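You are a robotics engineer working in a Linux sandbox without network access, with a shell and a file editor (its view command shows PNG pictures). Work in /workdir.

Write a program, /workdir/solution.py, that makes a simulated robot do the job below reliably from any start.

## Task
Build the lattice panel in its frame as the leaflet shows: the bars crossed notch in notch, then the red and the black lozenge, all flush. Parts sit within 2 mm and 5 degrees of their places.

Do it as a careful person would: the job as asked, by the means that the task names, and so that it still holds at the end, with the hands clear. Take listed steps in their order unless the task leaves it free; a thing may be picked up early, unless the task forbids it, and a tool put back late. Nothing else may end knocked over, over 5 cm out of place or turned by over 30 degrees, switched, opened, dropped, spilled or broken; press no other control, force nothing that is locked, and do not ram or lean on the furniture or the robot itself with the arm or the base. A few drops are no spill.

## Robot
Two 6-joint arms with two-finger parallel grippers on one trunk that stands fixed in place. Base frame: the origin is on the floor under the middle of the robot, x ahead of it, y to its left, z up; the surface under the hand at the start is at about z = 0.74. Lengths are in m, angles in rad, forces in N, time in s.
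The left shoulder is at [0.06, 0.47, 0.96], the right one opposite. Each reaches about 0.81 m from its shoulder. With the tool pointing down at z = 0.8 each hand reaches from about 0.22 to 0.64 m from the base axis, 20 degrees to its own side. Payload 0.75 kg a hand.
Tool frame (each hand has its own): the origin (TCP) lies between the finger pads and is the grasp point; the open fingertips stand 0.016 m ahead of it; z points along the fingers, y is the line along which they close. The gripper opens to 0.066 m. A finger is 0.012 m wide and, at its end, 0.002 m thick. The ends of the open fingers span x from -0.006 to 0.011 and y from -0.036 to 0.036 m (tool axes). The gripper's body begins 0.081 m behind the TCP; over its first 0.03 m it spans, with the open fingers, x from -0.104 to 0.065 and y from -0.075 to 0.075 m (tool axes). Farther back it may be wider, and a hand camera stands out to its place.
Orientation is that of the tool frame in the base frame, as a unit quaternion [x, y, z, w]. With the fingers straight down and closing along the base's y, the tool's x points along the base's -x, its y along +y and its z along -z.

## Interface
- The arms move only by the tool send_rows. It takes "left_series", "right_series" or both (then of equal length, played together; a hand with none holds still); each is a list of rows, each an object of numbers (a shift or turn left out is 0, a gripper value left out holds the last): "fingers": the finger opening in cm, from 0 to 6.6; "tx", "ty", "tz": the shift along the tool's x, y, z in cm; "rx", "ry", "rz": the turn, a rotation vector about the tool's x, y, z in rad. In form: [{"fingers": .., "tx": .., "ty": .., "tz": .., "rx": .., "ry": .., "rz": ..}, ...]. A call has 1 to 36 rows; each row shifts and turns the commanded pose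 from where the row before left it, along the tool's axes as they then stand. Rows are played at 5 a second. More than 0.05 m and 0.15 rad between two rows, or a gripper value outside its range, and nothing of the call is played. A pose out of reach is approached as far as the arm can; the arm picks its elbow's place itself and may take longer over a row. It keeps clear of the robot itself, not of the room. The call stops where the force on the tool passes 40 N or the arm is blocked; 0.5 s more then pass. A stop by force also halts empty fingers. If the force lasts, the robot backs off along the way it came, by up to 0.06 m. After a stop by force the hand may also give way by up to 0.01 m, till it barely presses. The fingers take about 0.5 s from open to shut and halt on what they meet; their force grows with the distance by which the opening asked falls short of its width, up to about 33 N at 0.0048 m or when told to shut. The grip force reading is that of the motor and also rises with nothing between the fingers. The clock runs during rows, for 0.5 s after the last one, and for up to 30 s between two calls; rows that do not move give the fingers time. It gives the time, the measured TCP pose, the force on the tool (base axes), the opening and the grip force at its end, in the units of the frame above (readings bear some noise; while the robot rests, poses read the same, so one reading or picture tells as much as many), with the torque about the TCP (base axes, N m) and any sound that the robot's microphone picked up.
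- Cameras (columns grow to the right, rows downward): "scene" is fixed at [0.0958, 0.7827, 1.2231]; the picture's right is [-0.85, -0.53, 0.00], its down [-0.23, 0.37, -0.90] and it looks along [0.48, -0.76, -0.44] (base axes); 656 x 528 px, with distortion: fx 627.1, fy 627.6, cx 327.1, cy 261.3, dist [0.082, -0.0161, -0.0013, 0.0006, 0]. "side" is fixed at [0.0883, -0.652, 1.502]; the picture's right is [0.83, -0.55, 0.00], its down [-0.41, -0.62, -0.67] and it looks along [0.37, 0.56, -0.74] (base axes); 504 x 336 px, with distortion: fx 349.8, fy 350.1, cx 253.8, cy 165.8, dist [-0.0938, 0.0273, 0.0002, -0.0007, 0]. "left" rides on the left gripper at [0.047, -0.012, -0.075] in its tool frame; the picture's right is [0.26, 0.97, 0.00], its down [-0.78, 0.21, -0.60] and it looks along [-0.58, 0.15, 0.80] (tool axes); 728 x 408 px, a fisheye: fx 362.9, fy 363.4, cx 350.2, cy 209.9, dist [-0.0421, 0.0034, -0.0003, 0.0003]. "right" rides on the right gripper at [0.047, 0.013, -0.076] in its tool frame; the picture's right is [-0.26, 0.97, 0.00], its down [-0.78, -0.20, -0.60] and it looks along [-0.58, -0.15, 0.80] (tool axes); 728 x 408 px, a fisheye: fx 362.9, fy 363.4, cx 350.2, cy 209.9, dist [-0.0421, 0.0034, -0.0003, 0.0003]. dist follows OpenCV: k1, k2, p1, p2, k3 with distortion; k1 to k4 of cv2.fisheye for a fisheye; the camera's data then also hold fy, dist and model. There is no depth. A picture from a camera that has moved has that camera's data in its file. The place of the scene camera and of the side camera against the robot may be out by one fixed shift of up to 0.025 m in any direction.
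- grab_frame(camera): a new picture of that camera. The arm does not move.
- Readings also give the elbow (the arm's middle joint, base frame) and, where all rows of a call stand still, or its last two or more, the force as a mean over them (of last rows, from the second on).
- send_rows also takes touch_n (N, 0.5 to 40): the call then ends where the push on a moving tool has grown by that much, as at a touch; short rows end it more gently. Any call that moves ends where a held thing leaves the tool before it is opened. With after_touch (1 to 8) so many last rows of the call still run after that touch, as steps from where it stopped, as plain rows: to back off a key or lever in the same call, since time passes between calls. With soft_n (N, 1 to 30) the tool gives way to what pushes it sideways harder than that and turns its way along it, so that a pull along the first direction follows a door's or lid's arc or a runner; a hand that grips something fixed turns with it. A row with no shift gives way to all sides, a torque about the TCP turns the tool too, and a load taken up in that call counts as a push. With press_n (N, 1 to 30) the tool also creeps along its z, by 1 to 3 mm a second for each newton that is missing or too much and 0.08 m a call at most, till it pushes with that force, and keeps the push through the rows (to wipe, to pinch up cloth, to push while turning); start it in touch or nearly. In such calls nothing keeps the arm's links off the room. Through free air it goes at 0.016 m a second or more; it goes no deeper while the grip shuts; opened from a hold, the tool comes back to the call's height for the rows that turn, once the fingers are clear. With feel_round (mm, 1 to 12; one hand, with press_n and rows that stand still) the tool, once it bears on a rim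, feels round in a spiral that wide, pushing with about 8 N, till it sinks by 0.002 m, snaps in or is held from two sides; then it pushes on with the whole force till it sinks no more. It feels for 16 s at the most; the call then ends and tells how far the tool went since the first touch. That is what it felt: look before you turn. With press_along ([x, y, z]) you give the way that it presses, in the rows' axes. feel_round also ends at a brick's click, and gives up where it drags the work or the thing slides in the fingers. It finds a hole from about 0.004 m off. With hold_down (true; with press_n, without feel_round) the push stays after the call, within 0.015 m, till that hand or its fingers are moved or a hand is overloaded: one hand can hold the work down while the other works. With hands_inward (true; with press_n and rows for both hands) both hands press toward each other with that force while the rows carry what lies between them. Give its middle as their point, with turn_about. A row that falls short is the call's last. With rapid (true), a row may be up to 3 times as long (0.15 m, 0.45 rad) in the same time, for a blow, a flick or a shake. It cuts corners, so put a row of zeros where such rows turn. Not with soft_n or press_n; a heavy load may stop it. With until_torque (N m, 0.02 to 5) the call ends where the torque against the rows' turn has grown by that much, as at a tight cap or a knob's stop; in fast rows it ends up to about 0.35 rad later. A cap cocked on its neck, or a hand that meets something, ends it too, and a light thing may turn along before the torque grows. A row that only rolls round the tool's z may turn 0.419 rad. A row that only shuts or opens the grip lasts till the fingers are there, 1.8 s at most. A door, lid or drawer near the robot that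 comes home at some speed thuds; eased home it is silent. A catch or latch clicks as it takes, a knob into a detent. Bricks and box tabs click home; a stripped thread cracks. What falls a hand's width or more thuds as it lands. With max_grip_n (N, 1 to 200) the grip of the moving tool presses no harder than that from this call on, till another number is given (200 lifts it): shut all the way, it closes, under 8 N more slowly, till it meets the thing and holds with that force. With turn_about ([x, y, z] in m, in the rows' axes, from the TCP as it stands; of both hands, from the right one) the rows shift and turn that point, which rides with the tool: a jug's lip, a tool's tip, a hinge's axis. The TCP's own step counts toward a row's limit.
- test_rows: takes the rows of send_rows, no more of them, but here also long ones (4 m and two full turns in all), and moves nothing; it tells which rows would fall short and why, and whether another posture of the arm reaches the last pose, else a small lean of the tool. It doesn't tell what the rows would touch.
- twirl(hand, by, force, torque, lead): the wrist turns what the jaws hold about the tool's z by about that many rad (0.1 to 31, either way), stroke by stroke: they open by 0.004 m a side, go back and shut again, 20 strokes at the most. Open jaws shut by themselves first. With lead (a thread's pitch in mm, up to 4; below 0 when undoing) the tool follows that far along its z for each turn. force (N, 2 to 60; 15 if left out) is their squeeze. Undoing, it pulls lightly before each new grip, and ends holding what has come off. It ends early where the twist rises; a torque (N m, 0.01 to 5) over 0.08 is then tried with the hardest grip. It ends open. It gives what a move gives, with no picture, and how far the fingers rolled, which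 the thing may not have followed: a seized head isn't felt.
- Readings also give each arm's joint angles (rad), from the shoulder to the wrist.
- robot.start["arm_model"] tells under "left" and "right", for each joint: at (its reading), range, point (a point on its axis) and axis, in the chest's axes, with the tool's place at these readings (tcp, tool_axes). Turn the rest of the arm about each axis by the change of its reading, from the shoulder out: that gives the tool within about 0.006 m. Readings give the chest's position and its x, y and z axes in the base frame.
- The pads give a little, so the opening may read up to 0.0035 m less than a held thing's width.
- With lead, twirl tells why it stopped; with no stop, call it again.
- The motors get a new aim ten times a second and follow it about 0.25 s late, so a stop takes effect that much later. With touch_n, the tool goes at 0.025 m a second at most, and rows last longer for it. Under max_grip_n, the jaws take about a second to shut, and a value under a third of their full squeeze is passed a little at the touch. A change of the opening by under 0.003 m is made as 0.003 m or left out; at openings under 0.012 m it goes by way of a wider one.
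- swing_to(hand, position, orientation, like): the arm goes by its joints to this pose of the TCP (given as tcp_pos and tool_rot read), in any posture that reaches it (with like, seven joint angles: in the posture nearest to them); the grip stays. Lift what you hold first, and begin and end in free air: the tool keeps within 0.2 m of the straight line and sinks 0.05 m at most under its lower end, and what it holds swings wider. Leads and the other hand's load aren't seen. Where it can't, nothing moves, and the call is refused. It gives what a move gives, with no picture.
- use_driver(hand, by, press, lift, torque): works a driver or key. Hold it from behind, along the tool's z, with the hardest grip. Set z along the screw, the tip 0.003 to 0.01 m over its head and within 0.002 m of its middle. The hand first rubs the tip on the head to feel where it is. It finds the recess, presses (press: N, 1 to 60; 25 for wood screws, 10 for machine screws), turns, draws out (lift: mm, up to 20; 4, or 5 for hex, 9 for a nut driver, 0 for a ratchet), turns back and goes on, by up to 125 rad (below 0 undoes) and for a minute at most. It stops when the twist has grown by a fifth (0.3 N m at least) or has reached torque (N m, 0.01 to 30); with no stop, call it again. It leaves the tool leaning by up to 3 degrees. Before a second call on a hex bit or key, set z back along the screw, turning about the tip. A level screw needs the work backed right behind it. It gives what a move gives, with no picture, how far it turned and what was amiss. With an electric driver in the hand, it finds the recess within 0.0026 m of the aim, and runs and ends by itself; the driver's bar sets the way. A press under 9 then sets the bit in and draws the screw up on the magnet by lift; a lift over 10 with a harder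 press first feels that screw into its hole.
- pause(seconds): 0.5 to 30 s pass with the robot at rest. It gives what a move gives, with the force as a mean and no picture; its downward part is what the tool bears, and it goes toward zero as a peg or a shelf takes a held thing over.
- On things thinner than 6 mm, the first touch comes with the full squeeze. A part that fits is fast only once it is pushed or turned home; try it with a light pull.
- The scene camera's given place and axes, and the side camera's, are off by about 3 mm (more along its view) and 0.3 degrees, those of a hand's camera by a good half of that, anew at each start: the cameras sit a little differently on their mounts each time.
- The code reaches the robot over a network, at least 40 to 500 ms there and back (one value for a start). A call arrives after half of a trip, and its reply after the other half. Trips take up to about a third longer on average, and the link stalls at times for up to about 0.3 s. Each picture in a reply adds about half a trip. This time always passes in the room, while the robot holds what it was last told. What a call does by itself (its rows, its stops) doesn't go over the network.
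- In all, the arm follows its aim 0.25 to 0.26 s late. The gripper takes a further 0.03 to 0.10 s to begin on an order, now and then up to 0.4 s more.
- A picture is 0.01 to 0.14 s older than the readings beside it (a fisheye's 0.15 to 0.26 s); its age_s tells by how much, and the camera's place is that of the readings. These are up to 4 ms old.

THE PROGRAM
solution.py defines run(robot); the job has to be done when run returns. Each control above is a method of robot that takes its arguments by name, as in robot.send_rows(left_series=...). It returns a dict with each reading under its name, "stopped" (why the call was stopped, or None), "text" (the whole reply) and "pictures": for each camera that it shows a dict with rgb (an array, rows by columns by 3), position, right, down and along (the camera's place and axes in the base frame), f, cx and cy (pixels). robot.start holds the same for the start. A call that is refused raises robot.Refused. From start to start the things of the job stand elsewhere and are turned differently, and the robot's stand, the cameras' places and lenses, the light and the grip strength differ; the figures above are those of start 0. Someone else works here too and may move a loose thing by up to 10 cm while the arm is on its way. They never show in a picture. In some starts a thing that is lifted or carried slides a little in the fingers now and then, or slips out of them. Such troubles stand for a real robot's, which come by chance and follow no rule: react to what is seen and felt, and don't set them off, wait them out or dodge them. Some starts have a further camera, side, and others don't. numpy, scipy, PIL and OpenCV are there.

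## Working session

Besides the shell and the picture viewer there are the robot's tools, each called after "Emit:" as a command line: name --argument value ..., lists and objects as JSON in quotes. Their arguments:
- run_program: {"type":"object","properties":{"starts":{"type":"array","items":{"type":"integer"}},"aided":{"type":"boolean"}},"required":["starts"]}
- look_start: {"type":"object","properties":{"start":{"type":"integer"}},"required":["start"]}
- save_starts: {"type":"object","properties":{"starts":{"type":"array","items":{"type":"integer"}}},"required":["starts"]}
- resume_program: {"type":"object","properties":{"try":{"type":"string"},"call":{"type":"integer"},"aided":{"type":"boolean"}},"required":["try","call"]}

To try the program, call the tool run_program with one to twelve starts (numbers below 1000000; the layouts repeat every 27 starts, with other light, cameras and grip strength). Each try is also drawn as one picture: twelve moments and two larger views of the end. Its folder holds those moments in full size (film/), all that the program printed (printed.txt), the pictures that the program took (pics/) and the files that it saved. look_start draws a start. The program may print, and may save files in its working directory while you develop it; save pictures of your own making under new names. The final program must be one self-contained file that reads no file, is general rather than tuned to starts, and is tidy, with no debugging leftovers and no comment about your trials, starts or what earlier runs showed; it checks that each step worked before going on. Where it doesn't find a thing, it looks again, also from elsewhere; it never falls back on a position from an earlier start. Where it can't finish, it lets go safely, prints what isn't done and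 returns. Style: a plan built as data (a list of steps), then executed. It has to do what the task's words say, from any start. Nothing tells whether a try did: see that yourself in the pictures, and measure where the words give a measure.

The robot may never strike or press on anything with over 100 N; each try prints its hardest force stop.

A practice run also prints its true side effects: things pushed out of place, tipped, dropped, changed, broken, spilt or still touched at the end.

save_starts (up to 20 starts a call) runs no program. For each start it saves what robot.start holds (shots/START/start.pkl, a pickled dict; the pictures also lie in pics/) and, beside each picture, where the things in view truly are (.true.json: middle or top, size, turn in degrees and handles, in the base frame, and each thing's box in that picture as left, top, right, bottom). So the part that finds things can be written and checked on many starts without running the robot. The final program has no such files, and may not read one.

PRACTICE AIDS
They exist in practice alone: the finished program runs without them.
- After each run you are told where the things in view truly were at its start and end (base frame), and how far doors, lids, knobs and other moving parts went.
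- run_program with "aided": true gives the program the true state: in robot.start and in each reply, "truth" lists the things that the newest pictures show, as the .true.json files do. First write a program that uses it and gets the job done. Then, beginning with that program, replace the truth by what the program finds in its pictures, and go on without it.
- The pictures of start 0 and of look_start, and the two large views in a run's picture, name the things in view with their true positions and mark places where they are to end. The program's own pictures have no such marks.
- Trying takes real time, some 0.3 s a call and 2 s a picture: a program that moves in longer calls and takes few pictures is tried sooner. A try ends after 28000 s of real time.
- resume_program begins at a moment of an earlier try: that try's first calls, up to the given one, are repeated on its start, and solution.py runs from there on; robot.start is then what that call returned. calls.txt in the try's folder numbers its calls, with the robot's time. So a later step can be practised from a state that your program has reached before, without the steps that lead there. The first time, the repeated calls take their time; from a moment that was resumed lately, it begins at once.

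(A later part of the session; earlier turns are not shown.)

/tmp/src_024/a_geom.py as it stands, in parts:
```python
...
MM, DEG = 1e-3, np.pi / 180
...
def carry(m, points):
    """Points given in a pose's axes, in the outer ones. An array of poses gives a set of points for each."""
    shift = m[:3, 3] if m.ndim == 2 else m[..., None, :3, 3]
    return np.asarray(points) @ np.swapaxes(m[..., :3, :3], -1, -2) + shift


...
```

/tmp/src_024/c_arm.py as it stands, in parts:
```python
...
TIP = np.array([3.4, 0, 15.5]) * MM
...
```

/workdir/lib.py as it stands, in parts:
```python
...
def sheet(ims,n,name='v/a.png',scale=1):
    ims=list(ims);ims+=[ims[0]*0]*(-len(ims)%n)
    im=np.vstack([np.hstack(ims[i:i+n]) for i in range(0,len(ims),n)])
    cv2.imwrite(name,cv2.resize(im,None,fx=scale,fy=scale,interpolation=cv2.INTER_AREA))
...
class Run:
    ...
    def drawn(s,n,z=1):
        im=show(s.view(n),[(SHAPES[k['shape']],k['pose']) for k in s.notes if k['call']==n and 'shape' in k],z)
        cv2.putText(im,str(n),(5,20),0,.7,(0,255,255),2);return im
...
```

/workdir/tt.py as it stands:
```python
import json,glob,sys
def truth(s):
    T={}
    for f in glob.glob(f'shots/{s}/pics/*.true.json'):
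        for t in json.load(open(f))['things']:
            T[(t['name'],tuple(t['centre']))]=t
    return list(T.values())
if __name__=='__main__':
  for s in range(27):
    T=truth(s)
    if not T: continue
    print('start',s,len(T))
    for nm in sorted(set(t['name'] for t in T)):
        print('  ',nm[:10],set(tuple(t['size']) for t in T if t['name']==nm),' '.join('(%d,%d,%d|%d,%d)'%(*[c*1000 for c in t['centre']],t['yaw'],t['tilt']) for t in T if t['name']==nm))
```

```bash
cd /workdir && ./r dev/ev.py '027*' 2>&1 | tail -30; ./r dev/h1.py '027_start97' | tail -60
```

```text
027_start100 15 seen; oldest 516 of 522 max xy 1.4 z -0.0 yaw 1 tilt 0 frame moved 14 mm 0 deg missing [11, 13, 16]
027_start101 15 seen; oldest 519 of 525 max xy 1.4 z -0.0 yaw 1 tilt 0 frame moved 16 mm -1 deg missing [13, 14, 16]
027_start102 15 seen; oldest 578 of 578 max xy 1.6 z -0.0 yaw 1 tilt 0 frame moved 16 mm -3 deg missing [10, 12, 14]
027_start103 15 seen; oldest 576 of 582 max xy 1.0 z -0.0 yaw 0 tilt 0 frame moved 3 mm 0 deg missing [12, 14, 15]
027_start108 15 seen; oldest 453 of 459 max xy 1.0 z -0.0 yaw 1 tilt 0 frame moved 17 mm -1 deg missing [12, 15, 16]
027_start114 15 seen; oldest 435 of 441 max xy 1.6 z -0.0 yaw 1 tilt 0 frame moved 2 mm 0 deg missing [12, 16, 17]
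027_start119 15 seen; oldest 463 of 469 max xy 1.0 z -0.0 yaw 1 tilt 0 frame moved 6 mm -1 deg missing [12, 15, 17]
027_start121 15 seen; oldest 437 of 437 max xy 1.5 z -0.0 yaw 0 tilt 0 frame moved 5 mm -2 deg missing [14, 16, 17]
027_start123 15 seen; oldest 447 of 453 max xy 1.6 z -0.0 yaw 1 tilt 0 frame moved 102 mm 2 deg missing [13, 14, 17]
027_start95 15 seen; oldest 477 of 483 max xy 2.0 z -0.0 yaw 1 tilt 0 frame moved 17 mm -2 deg missing [12, 15, 16]
027_start97 9 seen; oldest 532 of 532 max xy 1.0 z -0.0 yaw 1 tilt 0 frame moved 88 mm 0 deg missing [9, 10, 11, 12, 13, 14, 15, 16, 17]
027_start99 15 seen; oldest 490 of 490 max xy 1.1 z -0.0 yaw 0 tilt 0 frame moved 96 mm 1 deg missing [14, 15, 17]
027_start97 Pr-1/0 66 h92 D h92 DRAG 
  253: Pr-18/15 83 !!258 the right arm was stopped: stopped in row 1 (right hand): the force on the tool passed its limit at 40 N (the readings are from after the stop); the commanded pose is now the measured one!! T79 
  307: Pr-18/25 78 h92(-2,-8|26) !!315 there is no room to put the part down!! !!355 there is no room to put the part down!! !!394 there is no room to put the part down!! !!433 there is no room to put the part down!! !!472 there is no room to put the part down!! !!511 there is no room to put the part down!! !!514 there is no room to put the part down!! DRAG !!530 there is no room to put the part down!!
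```

View /workdir/runs/027_start97/film.png

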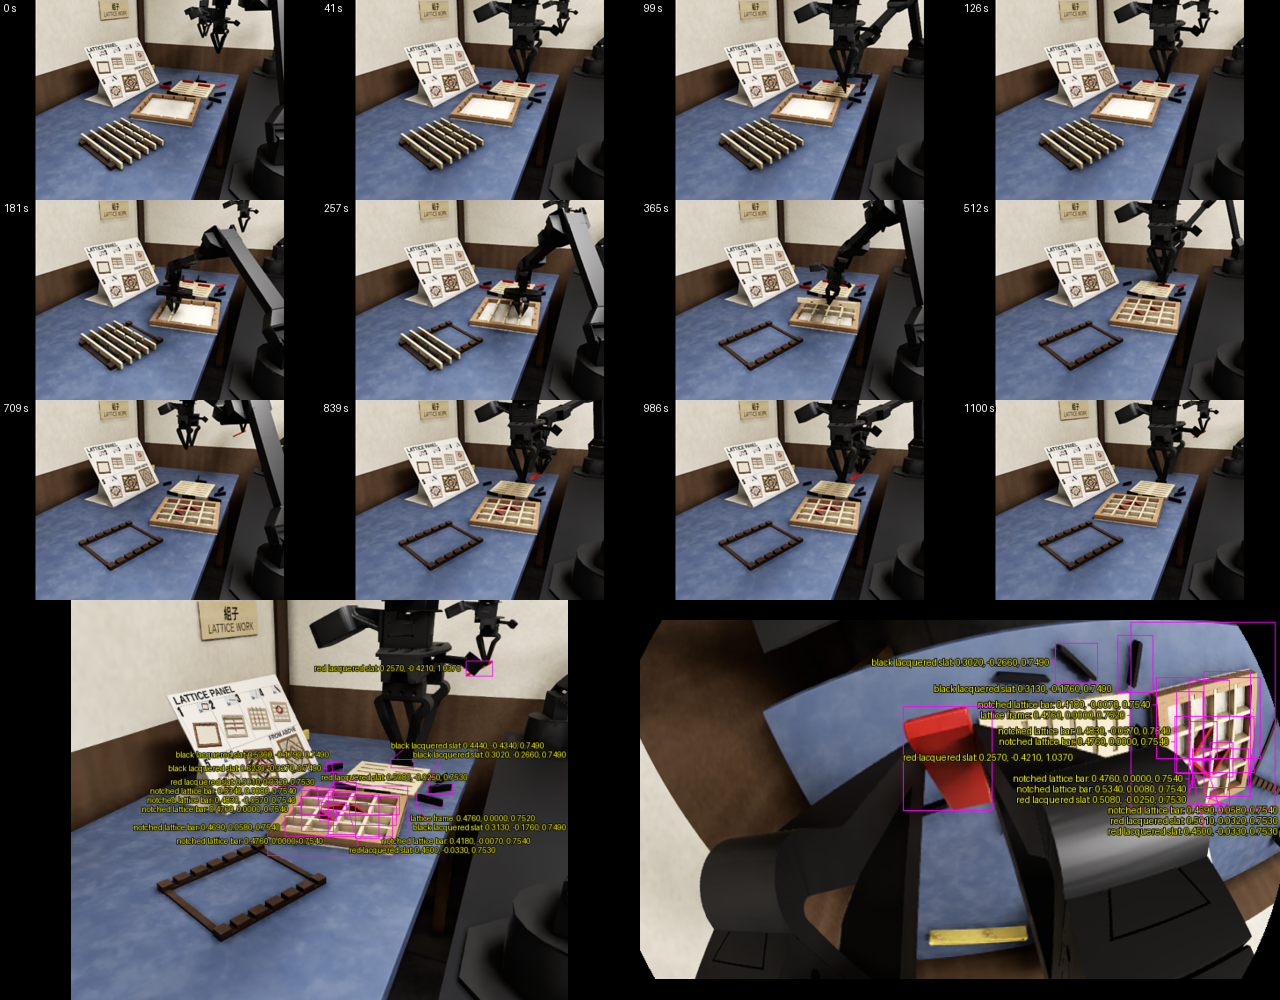

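```bash
cd /workdir && cat src/f_routes.py
```

```text
# ---------------------------------------------------------------- choosing grips and routes
# Every choice has a cost: about 1 is a little awkward, and infinite cannot be done.

LEANS = np.arange(-25, 46, 5) * DEG
RELAY_COST, HANDOVER_COST, PUSH_COST = 2.5, 8.0, 30.0
RELEASE, RUN_UP = 15 * MM, 8 * MM

# Where the fingertips go: mm from the middle, mm under the top, cost. Deep and central grips hold best.
BAR_GRIPS = [(-12, 16, 0), (12, 16, 0.1), (-17, 16, 0.3), (17, 16, 0.4), (-23, 16, 1), (23, 16, 1.1), (-29, 15, 1.8),
             (-20, 11, 2.5), (-44, 14, 4)]
SLAT_GRIPS = [(-1, 14.5, 0), (-1, 12, 0.4), (4, 12, 0.6), (-6, 12, 0.7), (-1, 9.5, 1.3), (-4, 7, 2.5), (-14, 9, 3)]
# On a part that lies flat, the first grip leaves room for the other hand to take it over.
FLAT_BAR_GRIPS = [(-29, 7, 0), (29, 7, 0), (-14, 7, 0), (14, 7, 0)]
FLAT_SLAT_GRIPS = [(-18, 6, 0), (-8, 6, 0), (4, 6, 0), (16, 6, 0.2), (-27, 6, 1.5), (26, 6, 1.5)]


def grip_pose(offset, height, lean):
    """The tool's pose in a part's place, with the fingertips at this offset and height."""
    return hand_pose((offset, 0, height), 0, lean) @ pose(-TIP)


def grips(part):
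    """Tool poses in a part's place and their costs: a row for each point to hold it by, a column for each lean."""
    points = ((SLAT_GRIPS, FLAT_SLAT_GRIPS), (BAR_GRIPS, FLAT_BAR_GRIPS))[part.kind == "bar"][part.flat]
    lean_costs = np.maximum(LEANS / (35 * DEG), -LEANS / (22 * DEG)) ** 2 + 1.5 * ramp(LEANS, 35 * DEG, 45 * DEG)
    lowest = 5 * MM * np.abs(np.sin(LEANS)) - part.size[2] / 2     # a leaning fingertip meets the floor with its corner
    poses = [[grip_pose(offset * MM, max(part.size[2] / 2 - depth * MM, low), lean) for lean, low in zip(LEANS, lowest)]
             for offset, depth, _ in points]
    return np.array(poses), np.array(points)[:, 2:] + lean_costs


def hand_costs(bench, arm, tools, spare=1.0):
    """The arm's effort at these poses, as far as the gripper's body stays clear of the work, the leaflet and the trunk."""
    cost = arm.effort(tools, spare)
    reached = np.isfinite(cost)
    body = carry(tools[reached], BODY)
    room = np.min([body[..., 2] - PANEL, distance_to(bench.leaflet, body), clear_of_trunk(body)], 0).min(-1)
    cost[reached] += np.where(room > (4 + 6 * spare) * MM, 0, np.inf)
    return cost


def crowding(blocks, points):
    """The cost of sets of points coming close to the blocks."""
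    middle = points.reshape(-1, 3).mean(0)
    reach = norm(points - middle).max() + 5 * MM
    nearest = distance_to([b for b in blocks if distance_to([b], middle) < reach], points).min(-1)
    return np.where(nearest > -2 * MM, 6 * ramp(nearest, 2.5 * MM, -2 * MM) ** 2, np.inf)


def ways_to_take(bench, arm, part):
    """Cost, tool pose and opening for each grip, either way round.

    A slat that is hard to reach may be met askew: the closing fingers then turn and tip it into line.
    """
    poses, base = grips(part)
    floor = bench.floor_under(part)
    obstacles = list(bench.obstacles(part))
    if part.kind == "bar" and not part.flat and floor == SLOT_FLOOR:     # the rack is open between its combs
        obstacles = list(blocks_of(bench.panel() + bench.others(part)))
    if not part.flat:
        obstacles.append(np.array([np.r_[Z, min(floor, carry(part.place, part.outline)[:, 2].min())]]))
    best, tools, openings = np.full((2,) + base.shape, np.inf), np.zeros((2,) + poses.shape), np.zeros((2,) + base.shape)
    options = [(0, 0, 10 if floor == PANEL else 15, 0), (0, 0, 7, 0.8)]
    if part.kind != "bar" and floor == TABLE:
        options += [(twist, tip, 15 + abs(twist) * 0.55, 2 + (twist / 28) ** 2 + (tip / 14) ** 2)
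                    for tip in ((0,) if part.flat else (0, 14, -14, 27, -27))
                    for twist in (0, 15, -15, 30, -30, 45, -45) if twist or tip]
    for twist, tip, play, extra in options:
        if extra > best.min() + 1:
            continue
        skew = spin(Z, twist * DEG) @ spin(X, tip * DEG)
        askew = skew @ poses
        askew[..., :3, 3] += (carry(poses, [TIP]) - carry(askew, [TIP]))[..., 0, :]
        candidates = (part.place @ HALF_TURNS)[:, None, None] @ askew
        opening = part.size[1] + play * MM
        cost = base + extra + hand_costs(bench, arm, candidates)
        if twist:
            turned = crowding(obstacles, carry(raised(part.place @ spin(Z, twist * DEG), 3 * MM), part.outline))
            cost += np.where(np.abs(carry(poses, [TIP])[..., 0, 0]) < 17 * MM, turned if part.flat else min(6, turned), np.inf)
        for miss in bench.misses:
            cost += 4 * ramp(norm(carry(candidates, [TIP, -0.05 * Z]) - carry(miss, [TIP, -0.05 * Z])).max(-1), 12 * MM, 4 * MM)
        better = cost < best
        if better.any():
            cost[better] += crowding(obstacles, carry(candidates[better], finger_points(opening)))
            better = cost < best
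            best[better], tools[better], openings[better] = cost[better], candidates[better], opening
    return best, tools, openings


def seat_crowding(slot, poses):
    """These tool poses on a part, as they lie in the frame either way round, and what they cost there."""
    around = [(SHAPES["frame"], np.eye(4))] + [(other.shape, other.pose) for other in SLOTS[:min(6, SLOTS.index(slot))]]
    local = (slot.place @ HALF_TURNS).reshape((2,) + (1,) * (poses.ndim - 2) + (4, 4)) @ poses
    steep = 8 * ramp(-poses[..., 2, 2], np.cos(36 * DEG), np.cos(44 * DEG))
    return local, steep + crowding(blocks_of(around), carry(local, finger_points(RELEASE - 4 * MM)))


def seat_costs(bench, arm, slot, poses, spare=1.0):
    local, cost = seat_crowding(slot, poses)
    return cost + hand_costs(bench, arm, bench.frame @ local, spare)


def held_seat_costs(bench, arm, slot):
    """The cost of putting the held part into the slot, either way round."""
    return seat_costs(bench, arm, slot, inverse(arm.held.place)[None], 0.25)[:, 0]


def free_spots(bench, part, avoid=()):
    """Level places on the table where a part can stand with room for the fingers, and their costs."""
    xs, ys = np.meshgrid(np.arange(0.25, 0.7, 0.016), np.arange(-0.56, 0.6, 0.02))
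    middles = np.c_[xs.ravel(), ys.ravel(), np.full(xs.size, TABLE + 3 * MM)]
    middles = middles[bench.room(middles, part) > 17.5 * MM + part.size[1] / 2]
    places = np.array([spin(Z, yaw) for yaw in np.arange(0, 180, 15) * DEG])[None].repeat(len(middles), 0)
    places[..., :3, 3] = middles[:, None]
    axis = carry(places, np.linspace(-0.5, 0.5, 9)[:, None] * X * part.size[0])
    room = np.minimum(bench.room(axis, part), distance_to(avoid, axis)).min(-1) - part.size[1] / 2
    places[..., 2, 3] = TABLE + part.size[2] / 2
    cost = ramp(room, 26.5 * MM, 8.5 * MM) + 1.5 * ramp(-distance_to(bench.table, axis).max(-1), 50 * MM, 12 * MM)
    return places[room > 8.5 * MM], cost[room > 8.5 * MM]


def rail_spots(bench, part):
    """Places on the frame's rails where a part can stand for a moment, and their costs."""
    play = FRAME_OUT - part.size[0] / 2
    places = np.array([bench.frame @ spin(Z, k * np.pi / 2) @ level(121 * MM, along * play, part.size[2] / 2, 90 * DEG)
                       for k in range(4) for along in np.linspace(-0.9, 0.9, 9)])
    room = distance_to(blocks_of(bench.others(part)), carry(places, part.outline)).min(-1)
    cost = 1.5 + 1.5 * ramp(-distance_to(bench.table, places[:, :3, 3]), 50 * MM, 12 * MM)
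    return places[room > 12 * MM], cost[room > 12 * MM]


def spot_costs(bench, arm, spots, poses):
    """The cost of each of these tool poses at each spot, either way round: an array of 2 by spots by poses."""
    places = spots @ HALF_TURNS[:, None]
    return np.stack([hand_costs(bench, arm, places @ grip) for grip in poses], -1)


def roll_after_handover(giver, roll):
    return (roll - SIDE[giver.hand]) % 4


def passing_costs(arm, part, poses, slot):
    """The cost of passing a flat part that is held in these tool poses to the other hand, the right way up for the slot."""
    shift = carry(poses, [TIP])[..., 0, 0] - carry(grips(part)[0][0, 0], TIP)[0]
    lean = np.arctan2(poses[..., 0, 2], -poses[..., 2, 2]) - 17.5 * DEG
    right_way_up = Part(part.kind, part.place, roll_after_handover(arm, part.roll)).roll == slot.roll
    return np.where((np.abs(shift) < 6 * MM) & (np.abs(lean) < 16 * DEG) & right_way_up, HANDOVER_COST + 3 * np.abs(lean), np.inf)


def laying_spots(bench, part, slot):
    """Places where a flat part can be laid, and the cost of going on from each, either way round."""
    spots, costs = free_spots(bench, part)
    poses, onward = grips(part)[0][0], []
    for arm in bench.arms.values():
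        reach = spot_costs(bench, arm, spots, poses)
        onward += [reach + passing_costs(arm, part, poses, slot), reach[::-1] + passing_costs(arm, part.turned(), poses, slot)]
    return spots, costs + np.min(onward, (0, 3)) + 1.5 * norm(spots[:, :2, 3] - part.place[:2, 3])


class Relay:
    """The spots where a part may be stood on its way to a slot, and the cost of going on from each."""

    def __init__(self, bench, slot):
        self.slot, (poses, base) = slot, grips(slot)
        self.spots, self.onward = (np.concatenate(both) for both in zip(free_spots(bench, slot), rail_spots(bench, slot)))
        self.direct = {hand: seat_costs(bench, arm, slot, poses).min(0) for hand, arm in bench.arms.items()}
        self.at_spots = {hand: spot_costs(bench, arm, self.spots, poses[0]).min(0) for hand, arm in bench.arms.items()}
        self.onward += RELAY_COST + np.min([(self.at_spots[h] + (base + self.direct[h]).min(0)).min(1) for h in HANDS], 0)

    def finish(self, arm, part):
        """For each grip of this arm, the least cost of getting the part into the slot."""
        if part.flat:
            passing = [passing_costs(arm, way, grips(part)[0], self.slot) for way in (part, part.turned())]
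            return np.minimum(passing, HANDOVER_COST + 2 * RELAY_COST)
        return np.minimum(self.direct[arm.hand], (self.at_spots[arm.hand] + self.onward[:, None]).min(0, initial=np.inf))


@dataclass
class Take:
    cost: float
    arm: Arm
    part: Part
    grip: np.ndarray = None     # the tool's pose in the part's place; None where the part has to be pushed clear first
    opening: float = 0.0


def best_take(bench, part, finish=lambda arm, part: 0):
    """The cheapest way to take a part, given the further costs by arm and grip."""
    takes = []
    for arm in bench.arms.values():
        cost, tools, openings = ways_to_take(bench, arm, part)
        cost += finish(arm, part)
        at = np.unravel_index(cost.argmin(), cost.shape)
        takes.append(Take(cost[at], arm, part, inverse(part.place) @ tools[at], openings[at]))
        if part.flat and bench.floor_under(part) == TABLE:
            takes.append(Take(PUSH_COST, arm, part))
    return min(takes, key=lambda take: take.cost)


def fingertips_on(point):
    """Tool poses in which the shut fingertips rest on a point, and their costs."""
    options = list(itertools.product(np.arange(-120, 121, 15) * DEG, np.arange(-20, 51, 10) * DEG))
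    tools = np.array([hand_pose(point, yaw, lean) @ pose(-TIP) for yaw, lean in options])
    tools[:, 2, 3] += point[2] - carry(tools, finger_points(0))[..., 2].min(1)
    return tools, np.abs(np.array(options)[:, 1] - 2 * DEG) * 2


def touching_pose(bench, arm, part, offset=0.0):
    """The cost and the tool's pose for resting the shut fingertips on top of a part."""
    tools, cost = fingertips_on(carry(part.place, (offset, 0, part.size[2] / 2)))
    cost += hand_costs(bench, arm, tools) + 0.3 * np.abs(tools[:, :3, 0] @ part.place[:3, 0])
    cost += crowding(blocks_of(bench.others(part)), carry(tools, finger_points(0)))
    return cost.min(), tools[cost.argmin()]


def best_push(bench, part):
    """The arm, its first pose and its shift for pushing a flat part over the table to where it is best to grip."""
    outline = carry(part.place, part.outline * (1, 1, 0))
    least_room = min(bench.room(outline, part).min() - 1 * MM, 3 * MM)
    without, shares = copy.copy(bench), np.linspace(0.1, 1, 10)[:, None, None]
    without.loose, options = [other for other in bench.loose if other is not part], []
    for inward in (X, Y, -X, -Y):
        behind = carry(part.place, -inward * (part.size / 2 + RUN_UP))
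        tools, cost = fingertips_on(np.r_[behind[:2], TABLE + 1.5 * MM])
        ahead = part.place[:3, :3] @ inward
        cost += 3 * (tools[:, :3, 0] @ ahead) ** 2 + crowding(bench.obstacles(), carry(tools, finger_points(0)))
        tools, cost = tools[np.isfinite(cost)], cost[np.isfinite(cost)]
        for length in (25, 40, 55, 75, 100, 130, 165) if len(tools) else ():
            shifts = [turn(Z * swerve * DEG) @ ahead * length * MM for swerve in (0, 3, -3, 6, -6, 10, -10)]
            for shift in [shift for shift in shifts if bench.room(outline + shares * shift, part).min() > least_room][:1]:
                pushed = part.moved(pose(shift - 1.5 * RUN_UP * ahead))
                grip = min(ways_to_take(without, taker, pushed)[0].min() for taker in bench.arms.values())
                total = cost + min(grip, 15 - 0.04 * length) + 0.02 * length
                total += np.max([crowding(without.obstacles(), carry(tools, finger_points(0)) + share * shift) for share in shares], 0)
                for arm in bench.arms.values():
                    totals = total + hand_costs(bench, arm, tools) + hand_costs(bench, arm, pose(shift) @ tools)
                    options.append((totals.min(), arm, tools[totals.argmin()], shift))
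    cost, arm, tool, shift = min(options, key=lambda option: option[0], default=[np.inf] * 4)
    if not np.isfinite(cost):
        raise Trouble("a flat part is hemmed in")
    return arm, tool, shift


def side_views(bench, part, distance):
    """The ways to see a part from the side, at a slant, best first: cost, arm, tool pose and line of sight."""
    middle, sight, options = part.place[:3, 3], turn(-Y * 22 * DEG) @ Z, []
    for arm in bench.arms.values():
        eye = arm.model.mount[:3, 3]
        standoff = pose(-eye - (distance + 0.35 * part.size[0]) * sight)
        tools = np.array([bench.cleared(arm, hand_pose(middle, yaw * DEG, lean * DEG) @ standoff)
                          for yaw in range(-90, 91, 15) for lean in (-15, 0, 15, 30)])
        rays = unit(middle - carry(tools, [eye])[:, 0])
        off_centre = np.arccos((rays * (tools[:, :3, :3] @ sight)).sum(1).clip(-1, 1))
        cost = (arm.effort(tools) + (off_centre / (10 * DEG)) ** 2 + 3 * (unit(rays[:, :2]) @ part.place[:2, 0]) ** 2
                + 2 * np.abs(np.arccos(-rays[:, 2]) - 42 * DEG) + 0.3 * norm(arm.model.joints(tools) - arm.q)
                + 3 * norm(tools[:, :3, 3] - arm.tool[:3, 3]) + 10 * bool(arm.held))
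        options += zip(cost, itertools.repeat(arm), tools, rays)
    return sorted(options, key=lambda option: option[0])


# ---------------------------------------------------------------- where the frame can go

FRAME_RIM = np.concatenate([carry(spin(Z, k * np.pi / 2), [(FRAME_OUT, y, -20 * MM) for y in np.linspace(-1, 1, 45) * FRAME_OUT])
                            for k in range(4)])
RAIL_GRIPS = np.array([spin(Z, k * np.pi / 2) @ level(122 * MM, along * PITCH / 2, 0, 90 * DEG) @ half @ grip_pose(0, -10 * MM, lean * DEG)
                       for k in range(4) for along in (-3, -1, 1, 3) for half in HALF_TURNS for lean in (-15, 0, 15, 30)])
RAIL_OPENING = 32 * MM


def swept_block(bench, shift):
    corners = carry(bench.frame, FRAME_RIM)[:, :2]
    return upright_block(np.concatenate([corners, corners + shift[:2]]), PANEL)


def in_the_way(bench, shift):
    """The loose parts that the frame would meet on this shift."""
    steps = np.linspace(0, 1, 2 + int(norm(shift) / 0.02))[1:, None, None] * shift
    back, slab = inverse(bench.frame), FRAME_SLAB.blocks
    room = lambda points: distance_to(slab, carry(back, points) * (1, 1, 0) - 10 * MM * Z).min()
    outlines = [(part, carry(part.place, part.outline)) for part in bench.loose]
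    return [part for part, points in outlines if room(points) < -3 * MM or room(points - steps) < min(9 * MM, room(points) - 1 * MM)]


def can_shift(bench, shift):
    """Whether the frame stays on the table and clear of the fixtures on this shift."""
    rim = carry(bench.frame, FRAME_RIM)
    room = lambda points: np.minimum(distance_to(bench.fixtures, points), distance_to(bench.leaflet, points)).min()
    path = rim + np.linspace(0, 1, 2 + int(norm(shift) / 0.02))[1:, None, None] * shift
    return distance_to(bench.table, rim + shift).max() < 35 * MM and room(path) > min(10 * MM, room(rim) - 2 * MM)


def rail_grip(bench, shift):
    """The cost, the arm and its grip on a rail for shifting the frame. A pull in line with its middle is best."""
    tools = bench.frame @ RAIL_GRIPS
    arm_of_force = tools[:, :3, 3] + tools[:, :3, :3] @ TIP - bench.frame[:3, 3]
    cost = (np.cross(arm_of_force, unit(shift))[:, 2] / 0.045) ** 2 + (arm_of_force @ shift < 0) + (1 + tools[:, 2, 2]) * 5
    beside = finger_points(RAIL_OPENING)
    blocks = np.concatenate([blocks_of(bench.panel()[1:] + bench.others()), bench.fixtures])
    cost += crowding(blocks, carry(tools, beside)) + crowding(bench.fixtures, carry(pose(shift) @ tools, beside))
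    totals = [(cost + hand_costs(bench, arm, tools) + hand_costs(bench, arm, pose(shift) @ tools), arm) for arm in bench.arms.values()]
    total, arm = min(totals, key=lambda option: option[0].min())
    return total.min(), arm, RAIL_GRIPS[total.argmin()]


def best_shift(bench, slots):
    """The shift of the frame, maybe none, that best brings these slots within reach; the first one has to be."""
    shifts = [np.array([x, y, 0]) * MM for x in range(-200, 31, 10) for y in range(-120, 121, 10) if np.hypot(x, y) > 15]
    shifts = np.array([np.zeros(3)] + [shift for shift in shifts if can_shift(bench, shift)])
    frames = np.array([pose(shift) @ bench.frame for shift in shifts])
    totals = np.where(norm(shifts) > 0, 10 + 50 * norm(shifts), 0)
    for slot in slots:
        poses, base = grips(slot)
        local, cost = seat_crowding(slot, poses)
        usable = np.isfinite(cost + base)
        tools = frames[:, None] @ local[usable]
        costs = [2 * (hand_costs(bench, arm, tools) + (cost + base)[usable]).min(1)
                 + RELAY_COST * (hand == ("right" if slot.kind == "bar" else "left")) * (2 if slot.kind == "bar" else 0.4)
                 for hand, arm in bench.arms.items()]
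        totals += np.minimum(np.min(costs, 0), 1000 if slot is slots[0] else 25)
    best, least = shifts[0], totals[0]
    for k in np.argsort(totals):
        if totals[k] < least:
            total = totals[k] + sum(RELAY_COST * (4 if p.kind == "bar" or p.flat else 1) for p in in_the_way(bench, shifts[k]))
            total += rail_grip(bench, shifts[k])[0] if total < least else 0
            if total < least:
                best, least = shifts[k], total
    note("shift", shift=best, cost=least, unshifted=totals[0])  # dbg
    return best
```

```bash
cd /workdir && ./r dev/l1.py 027_start97 248 320 | cut -c1-260; sed -n 250,262p runs/027_start97/calls.txt | cut -c1-300; cat lib.py | head -80
```

```text
248 531s height [-0.5 -0.8 -1.5 -0.   0.4  0.1]
253 0s frame sup 0.79 seen 0.00 [-1.2 -1.5 -0.2 -0.1  0.  -0.1]
253 0s slot sup [79. 76. 76.] seen 0.00 ends [ 0.1 -0.3]
253 0s step == fit red slat 4
253 0s pick right red (328 -425 743|65) tip [-18.   -0.   -2.2] lean 14 cost 9.0 open 34
255 0s loose sup 0.83 score 0.00 [-0.3  1.   0.   0.   0.  -0.4] (1, 1)
257 554s reach [-0.1 -0.5  1.3  0.2 -0.1 -0. ]
258 555s trouble == the right arm was stopped: stopped in row 1 (right hand): the force on the tool passed its limit at 40 N (the readings are from after the stop); the commanded pose is now the measured one
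294 0s frame sup 0.83 seen 0.00 [ 0.1  0.7  0.1  0.  -0.  -0.1]
299 0s frame sup 0.79 seen 0.00 [ 0.4 -1.2 -0.7 -0.1  0.1  0. ]
299 0s trace {'kind': 'red'}
307 0s strays {}
307 0s traced {'shape': 'red', 'support': np.float64(0.7868650931091311), 'roll': 1}
307 0s stock red1(327 -426 744|66) bla0(307 -266 749|40) bla0(314 -341 749|76) bla0(448 -433 749|1) bla0(628 -326 749|63) bla0(541 -179 749|167) bla0(317 -176 749|164) bla0(483 -508 749|100) bla0(447 -166 749|4)
307 0s step == fit red slat 4
307 0s pick right red (327 -426 744|66) tip [-18.    0.   -1.4] lean 25 cost 9.6 open 34
309 0s loose sup 0.78 score 0.00 [ 2.   3.  -0.4 -0.2  0.1 -0.7] (1, 1)
311 676s reach [-2.7 -1.4  2.   0.   0.1 -0.3]
315 0s held sup 0.92 tries [68. 68.] [-1.8 -0.  -8.4  0.1 26.1 -0. ]
315 0s trouble == there is no room to put the part down
250 534.4 s send_rows
251 536.5 s send_rows
252 541.0 s send_rows
253 541.5 s grab_frame
254 549.8 s send_rows
255 550.2 s grab_frame
256 552.5 s send_rows
257 554.4 s send_rows
258 555.6 s send_rows
259 556.6 s send_rows
260 558.0 s send_rows
261 559.1 s swing_to
262 562.0 s send_rows
import glob,pickle,time,json,sys,os
for _f in sorted(glob.glob('/workdir/src/[a-y]_*.py')): exec(compile(open(_f).read(),_f,'exec'))
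from tt import truth
np.set_printoptions(precision=2,suppress=True,linewidth=170)
def oldviews(path): return [View(l['h'],l['pic'],l['r']) for l in pickle.load(open(path,'rb')) if 'pic' in l]
def big(v,z=2): return cv2.resize(v.rgb[...,::-1],None,fx=z,fy=z,interpolation=cv2.INTER_CUBIC)
def dots(im,uv,col,z=2,r=8):
    for u in uv:
        if abs(u).max()<2000: cv2.circle(im,(int((u[0]+.5)*z*8-4),int((u[1]+.5)*z*8-4)),r,col,-1,cv2.LINE_AA,3)
    return im
def show(v,items,z=2,im=None,scen=()):
    im=big(v,z) if im is None else im
    for sh,pl in items:
        P,t,o,rim,seen=visible_edges(v,sh,pl,[s for s in list(items)+list(scen) if s[1] is not pl])
        if len(P)==0: continue
        f,n,good=find_edges(v,sh.cue,P,t,o,rim,2);uv=v.pixels(P);ok=good&(abs(((f-uv)*n).sum(1))<1.2)
        dots(im,uv[ok&rim],(0,255,0),z);dots(im,uv[ok&~rim],(255,255,0),z);dots(im,uv[~ok&rim],(0,0,255),z);dots(im,uv[~ok&~rim],(255,0,255),z,5)
    return im
def sheet(ims,n,name='v/a.png',scale=1):
    ims=list(ims);ims+=[ims[0]*0]*(-len(ims)%n)
    im=np.vstack([np.hstack(ims[i:i+n]) for i in range(0,len(ims),n)])
    cv2.imwrite(name,cv2.resize(im,None,fx=scale,fy=scale,interpolation=cv2.INTER_AREA))
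def note(*a,**k): pass
class Run:
    def __init__(s,pat,base=None):
        s.dir=sorted(glob.glob(f'/workdir/runs/{pat}'))[-1];d=pickle.load(open(s.dir+'/log.pkl','rb'));s.__dict__.update(d)
        if base: b=Run(base);s.given,s.models=b.given,b.models
        else:
            s.given={h:inverse(read_pose(s.start,h))@camera_pose(s.pics[h]) for h in HANDS}
            c=[n for n in s.notes if n['tag']=='cal'];s.models={h:ArmModel(**c[-1]['models'][h]) if c else ArmModel(h,s.given[h]) for h in HANDS}
        s.shots=[i+1 for i,c in enumerate(s.calls) if c['name']=='grab_frame']
        s.files=sorted([f for f in glob.glob(s.dir+'/pics/*.png') if '/000_' not in f],key=lambda f:int(os.path.basename(f).split('_')[0]))
        if base: s.files=s.files[-len(s.shots):]
    def picture(s,n):
        c=s.calls[n-1];h=c['args']['camera'];return dict(c['pics'][h],rgb=cv2.imread(s.files[s.shots.index(n)])[...,::-1].copy())
    def view(s,n):
        h=s.calls[n-1]['args']['camera'];w=[c['out'][h+'_grip_width'] for c in s.calls[:n] if h+'_grip_width' in c.get('out',{})]
        return View(h,s.picture(n),w[-1],s.given[h]).calibrate(s.models[h])
    def drawn(s,n,z=1):
        im=show(s.view(n),[(SHAPES[k['shape']],k['pose']) for k in s.notes if k['call']==n and 'shape' in k],z)
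        cv2.putText(im,str(n),(5,20),0,.7,(0,255,255),2);return im
def surveyed(s):
    "views, models, frame of a recorded survey"
    if os.path.exists(f'/workdir/runs/007_start{s}') and not glob.glob(f'/workdir/runs/0[1-9][2-9]_start{s}'):
        L=[l for l in pickle.load(open(f'/workdir/runs/007_start{s}/log.pkl','rb')) if 'pic' in l]
        M,F=pickle.load(open(f'/workdir/v/cal{s}.pkl','rb'))
        V=[View(l['h'],l['pic'],.066,inverse(read_pose(l['r'],l['h']))@camera_pose(l['pic'])) for l in L]
        return [v.calibrate(M[v.hand]) for v in V],M,F
    for d in sorted(glob.glob(f'/workdir/runs/*_start{s}'))[::-1]:
        if os.path.exists(d+'/log.pkl') and any(n['tag']=='cal' for n in pickle.load(open(d+'/log.pkl','rb'))['notes']): break
    R=Run(os.path.basename(d));c=[n for n in R.notes if n['tag']=='cal'][0]
    return [R.view(n) for n in R.shots if n<=c['call']],R.models,c['frame']
```

```bash
cd /workdir && cat > dev/q1.py <<'E'
R=Run('027_start97')
for n in list(range(255,261))+list(range(309,316)):
    c=R.calls[n-1];o=c.get('out',{})
    print(n,c['name'],{k:(len(v) if isinstance(v,list) else v) for k,v in c['args'].items()},[np.array(o.get('right_'+k,0)) for k in('wrist_force','grip_force')],np.array(o.get('right_tcp_pos',0))*1000,o.get('right_grip_width'),o.get('stopped'))
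print(R.calls[257]['args']);print(R.calls[257]['out'].get('text','')[:900])
print([ (k['call'],k['tag']) for k in R.notes if 255<=k['call']<=259])
ims=[R.drawn(n) for n in (255,309,315)]
sheet(ims,2)
for n in (255,257,258,259,309,311,312,313,314,315):
    c=R.calls[n-1]
    t=c.get('out',{}).get('truth') or c.get('truth')
    if t: print(n,[(x['name'][:5],np.round(x['middle'],4),x.get('turn')) for x in t if 'red' in x['name']])
E
./r dev/q1.py; cat dev/wrap.py
```

```text
NOTES=[];CALLS=[];BENCH=[]
_init=Bench.__init__
def _i(s,*a): _init(s,*a);BENCH.append(s)
Bench.__init__=_i
def enc(v):
    if isinstance(v,Part): return ('slot',SLOTS.index(v)) if v in SLOTS else ('part',v.kind,v.place,v.roll,v.traced)
    if isinstance(v,ArmModel): return ('model',dict(vars(v)))
    if isinstance(v,Arm): return ('arm',{k:enc(x) for k,x in vars(v).items() if k!='robot'})
    if isinstance(v,list): return [enc(x) for x in v]
    if isinstance(v,dict): return {k:enc(x) for k,x in v.items()}
    return v.copy() if isinstance(v,np.ndarray) else v
def dec(v,robot=None):
    if isinstance(v,tuple) and v and isinstance(v[0],str):
        if v[0]=='slot': return SLOTS[v[1]]
        if v[0]=='part': return Part(*v[1:])
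        if v[0]=='model': return ArmModel(**v[1])
        if v[0]=='arm':
            a=Arm.__new__(Arm);a.__dict__.update(dec(v[1]));a.robot=robot;return a
    if isinstance(v,list): return [dec(x,robot) for x in v]
    if isinstance(v,dict): return {k:dec(x,robot) for k,x in v.items()}
    return v
def restore(state,robot):
    import base64,pickle
    b=Bench({});b.__dict__.update(dec(pickle.loads(base64.b64decode(state)),robot));return b
def note(tag,**k):
    if BENCH and tag in('step','pick','insert','set_down','trouble','drag','stock','slide','trace'): k['state']=enc(vars(BENCH[-1]))
    NOTES.append(dict(tag=tag,call=len(CALLS),**k))
class Recorder:
    def __init__(s,robot): s.r=robot;s.start=robot.start;s.Refused=robot.Refused
    def __getattr__(s,name):
        def f(**k):
            try: out=getattr(s.r,name)(**k)
            except s.Refused as e:
                CALLS.append(dict(name=name,args=k,refused=str(e)));raise
            CALLS.append(dict(name=name,args=k,out={a:b for a,b in out.items() if a!='pictures'},pics={c:{a:b for a,b in p.items() if a!='rgb'} for c,p in (out.get('pictures') or {}).items()}))
            if len(CALLS)%100==0: dump(s)
            return out
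        return f
def dump(s):
    import pickle
    pickle.dump(dict(start={a:b for a,b in s.start.items() if a!='pictures'},pics={c:{a:b for a,b in p.items() if a!='rgb'} for c,p in s.start['pictures'].items()},calls=CALLS,notes=NOTES),open('log.pkl','wb'))
_run=run
def run(robot):
    import time,traceback;t=time.time();r=Recorder(robot)
    try: _run(r)
    except Exception: print(traceback.format_exc()[-900:])
    dump(r);print('real %.0f cpu %.0f calls %d'%(time.time()-t,time.process_time(),len(CALLS)))Traceback (most recent call last):
  File "/workdir/dev/q1.py", line 1, in <module>
    R=Run('027_start97')
      ^^^
NameError: name 'Run' is not defined
```

View /workdir/v/a.png

```text
The path /workdir/v/a.png does not exist. Please provide a valid path.
```

```bash
cd /workdir && cat r; head -5 dev/l1.py; sed -i '1i from lib import *' dev/q1.py; ./r dev/q1.py; cat tt.py
```

```text
#!/bin/bash
cd /workdir; rm -f v/a.png; PYTHONPATH=$PYTHONPATH:/workdir python3 "$@"
from lib import *
# timeline of notes: l1.py RUN [from to]
R=Run(sys.argv[1]);a,b=(int(sys.argv[2]),int(sys.argv[3])) if len(sys.argv)>3 else (0,1e9)
np.set_printoptions(precision=1,suppress=True,linewidth=200)
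def mm(v): return np.r_[v[:3]/MM,v[3:]/DEG] if len(v)==6 else v/MM
255 grab_frame {'camera': 'right'} [array(0), array(0)] 0 None None
256 send_rows {'right_series': 5} [array([-2.1, -0.2,  3.5]), array(0.)] [ 316.7 -438.3  771.4] 0.0336 None
257 send_rows {'right_series': 5} [array([-6.8, -2. , 20.4]), array(0.)] [ 317.5 -438.2  758.5] 0.0325 None
258 send_rows {'right_series': 1} [array([ 1.5, -1. ,  3.7]), array(0.1)] [ 319.4 -439.1  758.8] 0.0234 stopped in row 1 (right hand): the force on the tool passed its limit at 40 N (the readings are from after the stop); the commanded pose is now the measured one
259 send_rows {'left_series': 1} [array([ 1.5, -0.6,  1.6]), array(0.1)] [ 319.5 -439.1  758.8] 0.0238 None
260 send_rows {'right_series': 1} [array([0. , 0.7, 0.7]), array(0.)] [ 319.8 -439.1  758.9] 0.0318 None
309 grab_frame {'camera': 'right'} [array(0), array(0)] 0 None None
310 send_rows {'right_series': 5} [array([-2.8, -0.3,  2.2]), array(0.1)] [ 319.8 -441.5  772.4] 0.0336 None
311 send_rows {'right_series': 5} [array([-11.1,  -5.9,  26.8]), array(4.2)] [ 319.9 -442.1  760.4] 0.035 None
312 send_rows {'right_series': 3} [array([-9.8, -7. , 28.7]), array(3.1)] [ 319.7 -442.1  760.5] 0.0347 None
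313 send_rows {'right_series': 1} [array([-8.2, -3.9, 24.8]), array(30.8)] [ 319.2 -441.5  760.5] 0.0178 None
314 send_rows {'right_series': 11} [array([ 0.7,  0.4, -3.1]), array(31.3)] [ 318.6 -441.9  821. ] 0.0178 None
315 grab_frame {'camera': 'right'} [array(0), array(0)] 0 None None
{'right_series': [{'fingers': 0}]}
clock: 555.6
left_tcp_pos: [0.2475, 0.4225, 1.0615]
left_tool_rot: [0.036, 0.999, 0.008, -0.004]
left_wrist_force: [-0.1, -0.4, 0.7]
left_mean force: [0.11, -0.17, -0.33]
left_torque: [0.0, -0.01, 0.03]
left_grip_width: 0.0658
left_grip_force: 0.1
left_joint angles: [0.264, -0.543, 0.0, 2.068, -0.014, 1.628, 0.19]
left_elbow: [-0.0401, 0.497, 1.248]
right_tcp_pos: [0.3194, -0.4391, 0.7588]
right_tool_rot: [-0.532, 0.836, 0.081, 0.109]
right_wrist_force: [1.5, -1.0, 3.7]
right_mean force: [-6.91, -1.99, 21.97]
right_torque: [0.07, 0.09, 0.0]
right_grip_width: 0.0234
right_grip_force: 0.1
right_joint angles: [-0.08, 0.272, 0.0, 2.519, 0.78, 0.375, -1.95]
right_elbow: [0.1978, -0.4809, 1.2331]
right joints allow a turn about the tool's z of: [4.887, -1.047]
chest position: [-0.0001, -0.0, 0.96]
chest axes: [[1.0, 0.0, 0.0], [0.0, 1.0, -0.0001], [0.0, 0.0001, 1.0]]
stops so far: 1, the harde
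[(255, 'options'), (255, 'options'), (255, 'loose'), (256, 'follow'), (257, 'follow'), (257, 'reach'), (258, 'trouble')]
import json,glob,sys
def truth(s):
    T={}
    for f in glob.glob(f'shots/{s}/pics/*.true.json'):
        for t in json.load(open(f))['things']:
            T[(t['name'],tuple(t['centre']))]=t
    return list(T.values())
if __name__=='__main__':
  for s in range(27):
    T=truth(s)
    if not T: continue
    print('start',s,len(T))
    for nm in sorted(set(t['name'] for t in T)):
        print('  ',nm[:10],set(tuple(t['size']) for t in T if t['name']==nm),' '.join('(%d,%d,%d|%d,%d)'%(*[c*1000 for c in t['centre']],t['yaw'],t['tilt']) for t in T if t['name']==nm))Traceback (most recent call last):
  File "/workdir/dev/q1.py", line 13, in <module>
    if t: print(n,[(x['name'][:5],np.round(x['middle'],4),x.get('turn')) for x in t if 'red' in x['name']])
                                           ~^^^^^^^^^^
KeyError: 'middle'
```

View /workdir/v/a.png

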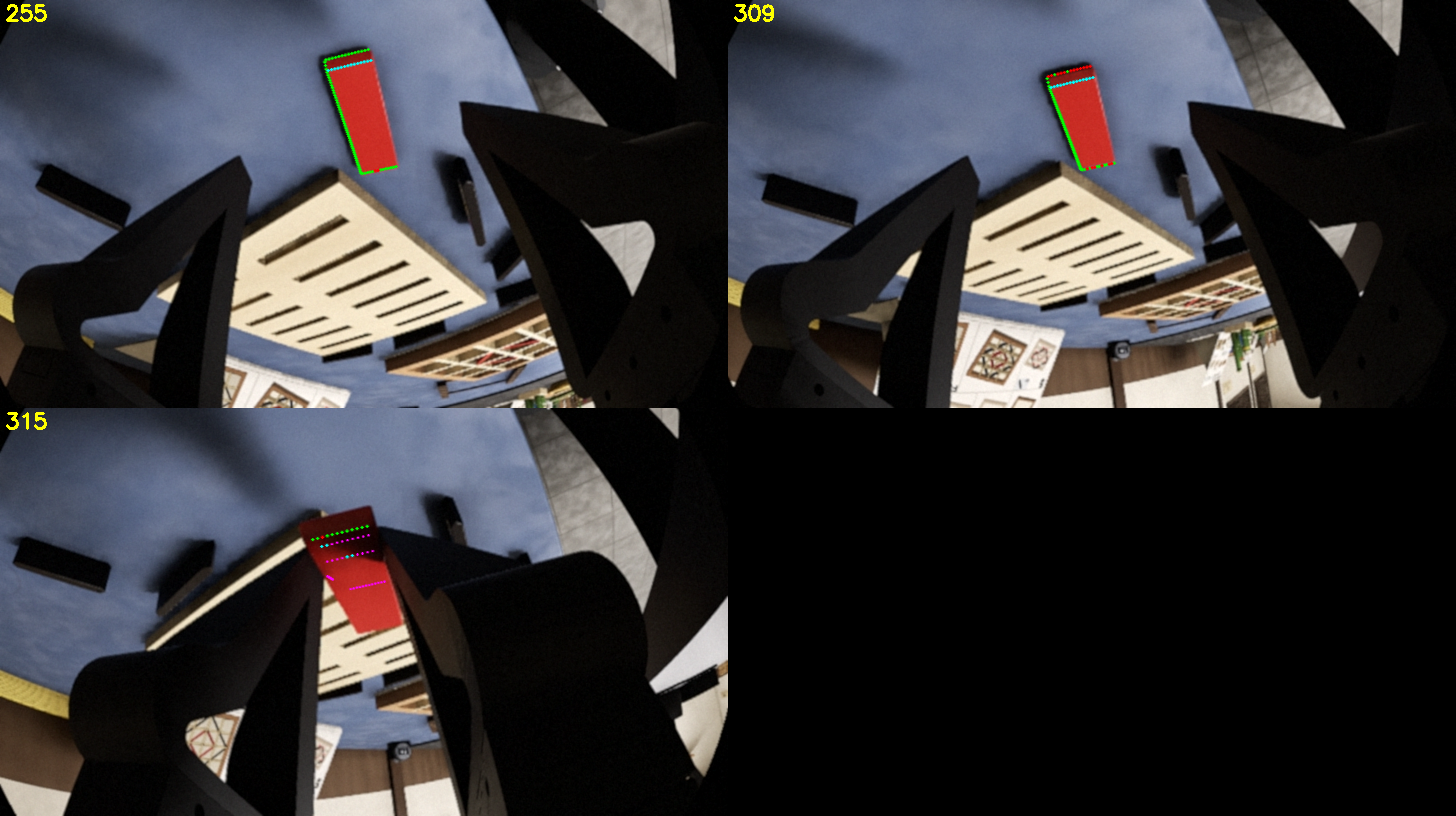

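```bash
cd /workdir && cat > dev/q2.py <<'E'
from lib import *
# vertical force at the end of each reach (before closing), by flat / upright
rows=[]
for d in sorted(glob.glob('runs/02[2-7]_start*')):
    if not os.path.exists(d+'/log.pkl'): continue
    R=Run(os.path.basename(d))
    pick=None
    for k in R.notes:
        if k['tag']=='pick': pick=k;loose=None
        if k['tag']=='loose': loose=k
        if k['tag']=='reach' and pick is not None and loose is not None:
            h=pick['hand'];o=R.calls[k['call']-1]['out'];o0=R.calls[k['call']-2]['out']
            flat=loose['roll'][1]%2
            cl=[c for c in R.calls[k['call']:k['call']+2] if c['args'].get(h+'_series',[{}])[0].get('fingers')==0]
            tip=carry(pick['grip'],TIP)
            rows.append((d[5:],k['call'],pick['kind'],flat,o[h+'_wrist_force'][2],o0[h+'_wrist_force'][2],cl[0]['out'][h+'_wrist_force'][2] if cl else np.nan,k['miss'][2]/MM,tip[2]/MM,np.degrees(np.arctan2(pick['grip'][0,2],-pick['grip'][2,2])),o[h+'_grip_force'],o[h+'_grip_width']/MM-pick['opening']/MM))
            pick=None
for flat in (0,1):
    r=[x for x in rows if x[3]==flat];f=np.array([x[4] for x in r]);print('flat',flat,len(r),np.percentile(f,[0,5,25,50,75,95,99,100]),'change',np.percentile([x[4]-x[5] for x in r],[0,5,25,50,75,95,99,100]))
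for x in rows:
    if x[3] or x[4]-x[5]>6: print(x[0],x[1],x[2],x[3],np.array(x[4:]).round(1))
E
./r dev/q2.py
```

```text
flat 0 748 [ 0.1   0.6   1.2   1.6   1.9   2.8   6.11 25.5 ] change [-2.2  -0.86 -0.2   0.4   1.    2.    4.98 24.5 ]
flat 1 49 [ 0.8   1.04  1.9   4.8   8.5  20.46 25.89 26.8 ] change [-0.8   0.4   1.9   3.9   7.6  17.92 23.83 24.6 ]
022_start12 261 red 0 [ 11.8   0.6  12.1   0.4   2.5 -10.    0.1  -0.7]
022_start16 262 red 1 [20.5  1.9 16.5  1.7 -2.5 15.   0.  -0.8]
022_start7 499 black 0 [25.5  1.   nan  8.1 -2.5 -0.   0.1 -2.3]
022_start7 545 black 0 [11.1  2.3  4.2  3.5 -5.  -0.   0.1 -1.1]
022_start9 495 black 0 [18.8  1.5 11.8  4.4 -2.5  0.   0.1 -0.3]
023_start17 350 bar 1 [ 0.9 -1.8  2.6  1.3 -3.  15.   0.1 -0.1]
023_start17 509 red 1 [ 5.   1.6  4.   1.5 -2.5 15.   1.3  0.5]
023_start17 614 red 1 [  0.8   0.4   2.   -0.2  -2.5 -20.    0.1   0. ]
023_start17 850 black 1 [  3.6   1.3   5.    3.5  -2.5 -15.    0.1   0. ]
023_start17 975 black 1 [ 5.6  0.5  4.9  0.2 -2.5 -5.   0.1 -0.6]
023_start17 1064 black 1 [ 1.7  1.   1.8  0.5 -2.5 15.   0.   0. ]
023_start21 268 bar 1 [ 1.  -2.   1.4 -0.5 -3.  15.   0.  -0.6]
023_start21 322 bar 1 [  1.6   1.2   5.   -0.4  -3.  -15.    0.   -0.3]
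023_start21 527 bar 1 [ 1.3  0.3  6.2  0.1 -3.  25.   0.  -0.3]
023_start23 311 red 1 [  1.6   0.7   0.3  -0.5  -2.5 -15.    0.1  -0.2]
023_start23 622 black 1 [ 2.3  1.   1.  -0.2 -2.5 15.   0.   0.2]
023_start27 326 bar 1 [  2.2  -1.9   4.6   0.4  -3.  -15.    0.1   0. ]
023_start27 383 bar 1 [ 2.3  1.4  1.2  1.7 -3.  15.   0.   0. ]
023_start27 583 red 1 [ 5.6 -3.7  5.2  1.3 -2.5 15.   0.  -0.1]
024_start48 649 black 1 [  4.3  -2.5   8.    0.2  -2.5 -10.    0.1  -0.4]
024_start51 456 black 1 [ 5.1  0.8  5.5  0.8 -2.5  5.   0.3  0.2]
024_start51 644 black 0 [10.6  1.7  9.4  2.7 -0.   0.   0.4  0.1]
024_start52 411 red 1 [  3.6   1.5   4.8   0.1  -2.5 -30.    0.4  -0.1]
024_start60 485 red 1 [ 4.1  1.6  1.3  1.  -2.5  5.   0.  -0.2]
024_start60 626 black 1 [ 1.6 -1.8  2.3  2.6 -2.5  5.   0.   0. ]
024_start68 671 black 1 [ 1.9  1.5  3.6  0.3 -2.5 15.   0.  -0.2]
024_start80 402 red 1 [ 11.5   2.3   9.1   1.4  -2.5 -15.    2.5   0.5]
024_start92 410 red 1 [13.9 -0.1  nan  7.2 -2.5  5.   0.  -0.4]
024_start92 507 red 1 [ 5.1  1.   3.7  1.4 -2.5  5.   0.1 -0.4]
025_start14 47 black 1 [ 1.1  1.9  0.8  3.3 -2.5 10.   0.   0. ]
025_start14 63 black 1 [ 1.7  0.3  9.2  1.1 -2.5 13.1  0.1 -0.1]
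025_start14 78 black 1 [ 3.4  0.5  1.8  1.2 -2.5 10.7  0.6  0.3]
025_start20 47 red 1 [ 1.8  1.1  1.8  0.8 -2.5 -5.   0.   0. ]
025_start20 62 red 1 [ 7.2  1.7  2.6  3.2 -2.5 13.1  1.   0.5]
025_start20 79 red 1 [ 3.9  0.4  1.2  2.5 -2.5 10.7  0.1  0.2]
025_start22 65 black 1 [12.   1.6  7.6  2.9 -2.5 15.   0.  -0.5]
025_start22 80 black 1 [ 8.6  1.   6.2  3.  -2.5 13.1  0.  -0.2]
025_start22 95 black 1 [ 5.1  2.2  8.   2.9 -2.5 10.7  0.1 -0.1]
026_start22 89 black 1 [ 6.   0.4  6.   1.5 -2.5  0.   0.1 -0.1]
026_start22 104 black 1 [13.3  1.7  nan  5.1 -2.5 16.1  0.1 -1.2]
026_start22 119 black 1 [ 9.  -2.7  nan  5.2 -2.5 22.8  0.1 -0.6]
026_start22 134 black 1 [10.4  1.7  nan  4.1 -2.5 26.3  0.  -0.9]
026_start22 149 black 1 [24.9  1.9  nan  4.7 -2.5 26.3  3.4  1.2]
026_start49 75 black 1 [  4.8  -2.    nan   4.1  -2.5 -14.4   1.1   0.1]
026_start76 75 black 1 [  7.6   1.5   7.8   2.8  -2.5 -10.7   0.1   0.2]
027_start100 452 black 1 [ 6.3  0.7  4.   3.1 -2.5  0.   0.  -0.9]
027_start100 468 black 1 [11.7  1.6  7.4  2.5 -2.2 15.   0.1 -0.5]
027_start101 279 red 1 [  3.6   1.7   4.2   1.2  -1.8 -20.    1.    0.3]
027_start102 524 black 1 [ 5.4  1.5  6.   1.3 -2.2 15.   0.  -0.6]
027_start103 543 black 1 [ 8.5  1.6  8.2  0.8 -2.5 -5.   1.1  0.1]
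027_start95 429 black 1 [ 1.7  0.7  3.7  0.6 -2.2 15.   0.1  0. ]
027_start95 444 black 1 [ 3.9  2.   2.1  0.1 -2.2 15.   0.   0. ]
027_start97 257 red 1 [20.4  3.5  3.7  1.3 -2.2 15.   0.  -1.5]
027_start97 311 red 1 [26.8  2.2 24.8  2.  -1.4 25.   4.2  1. ]
```

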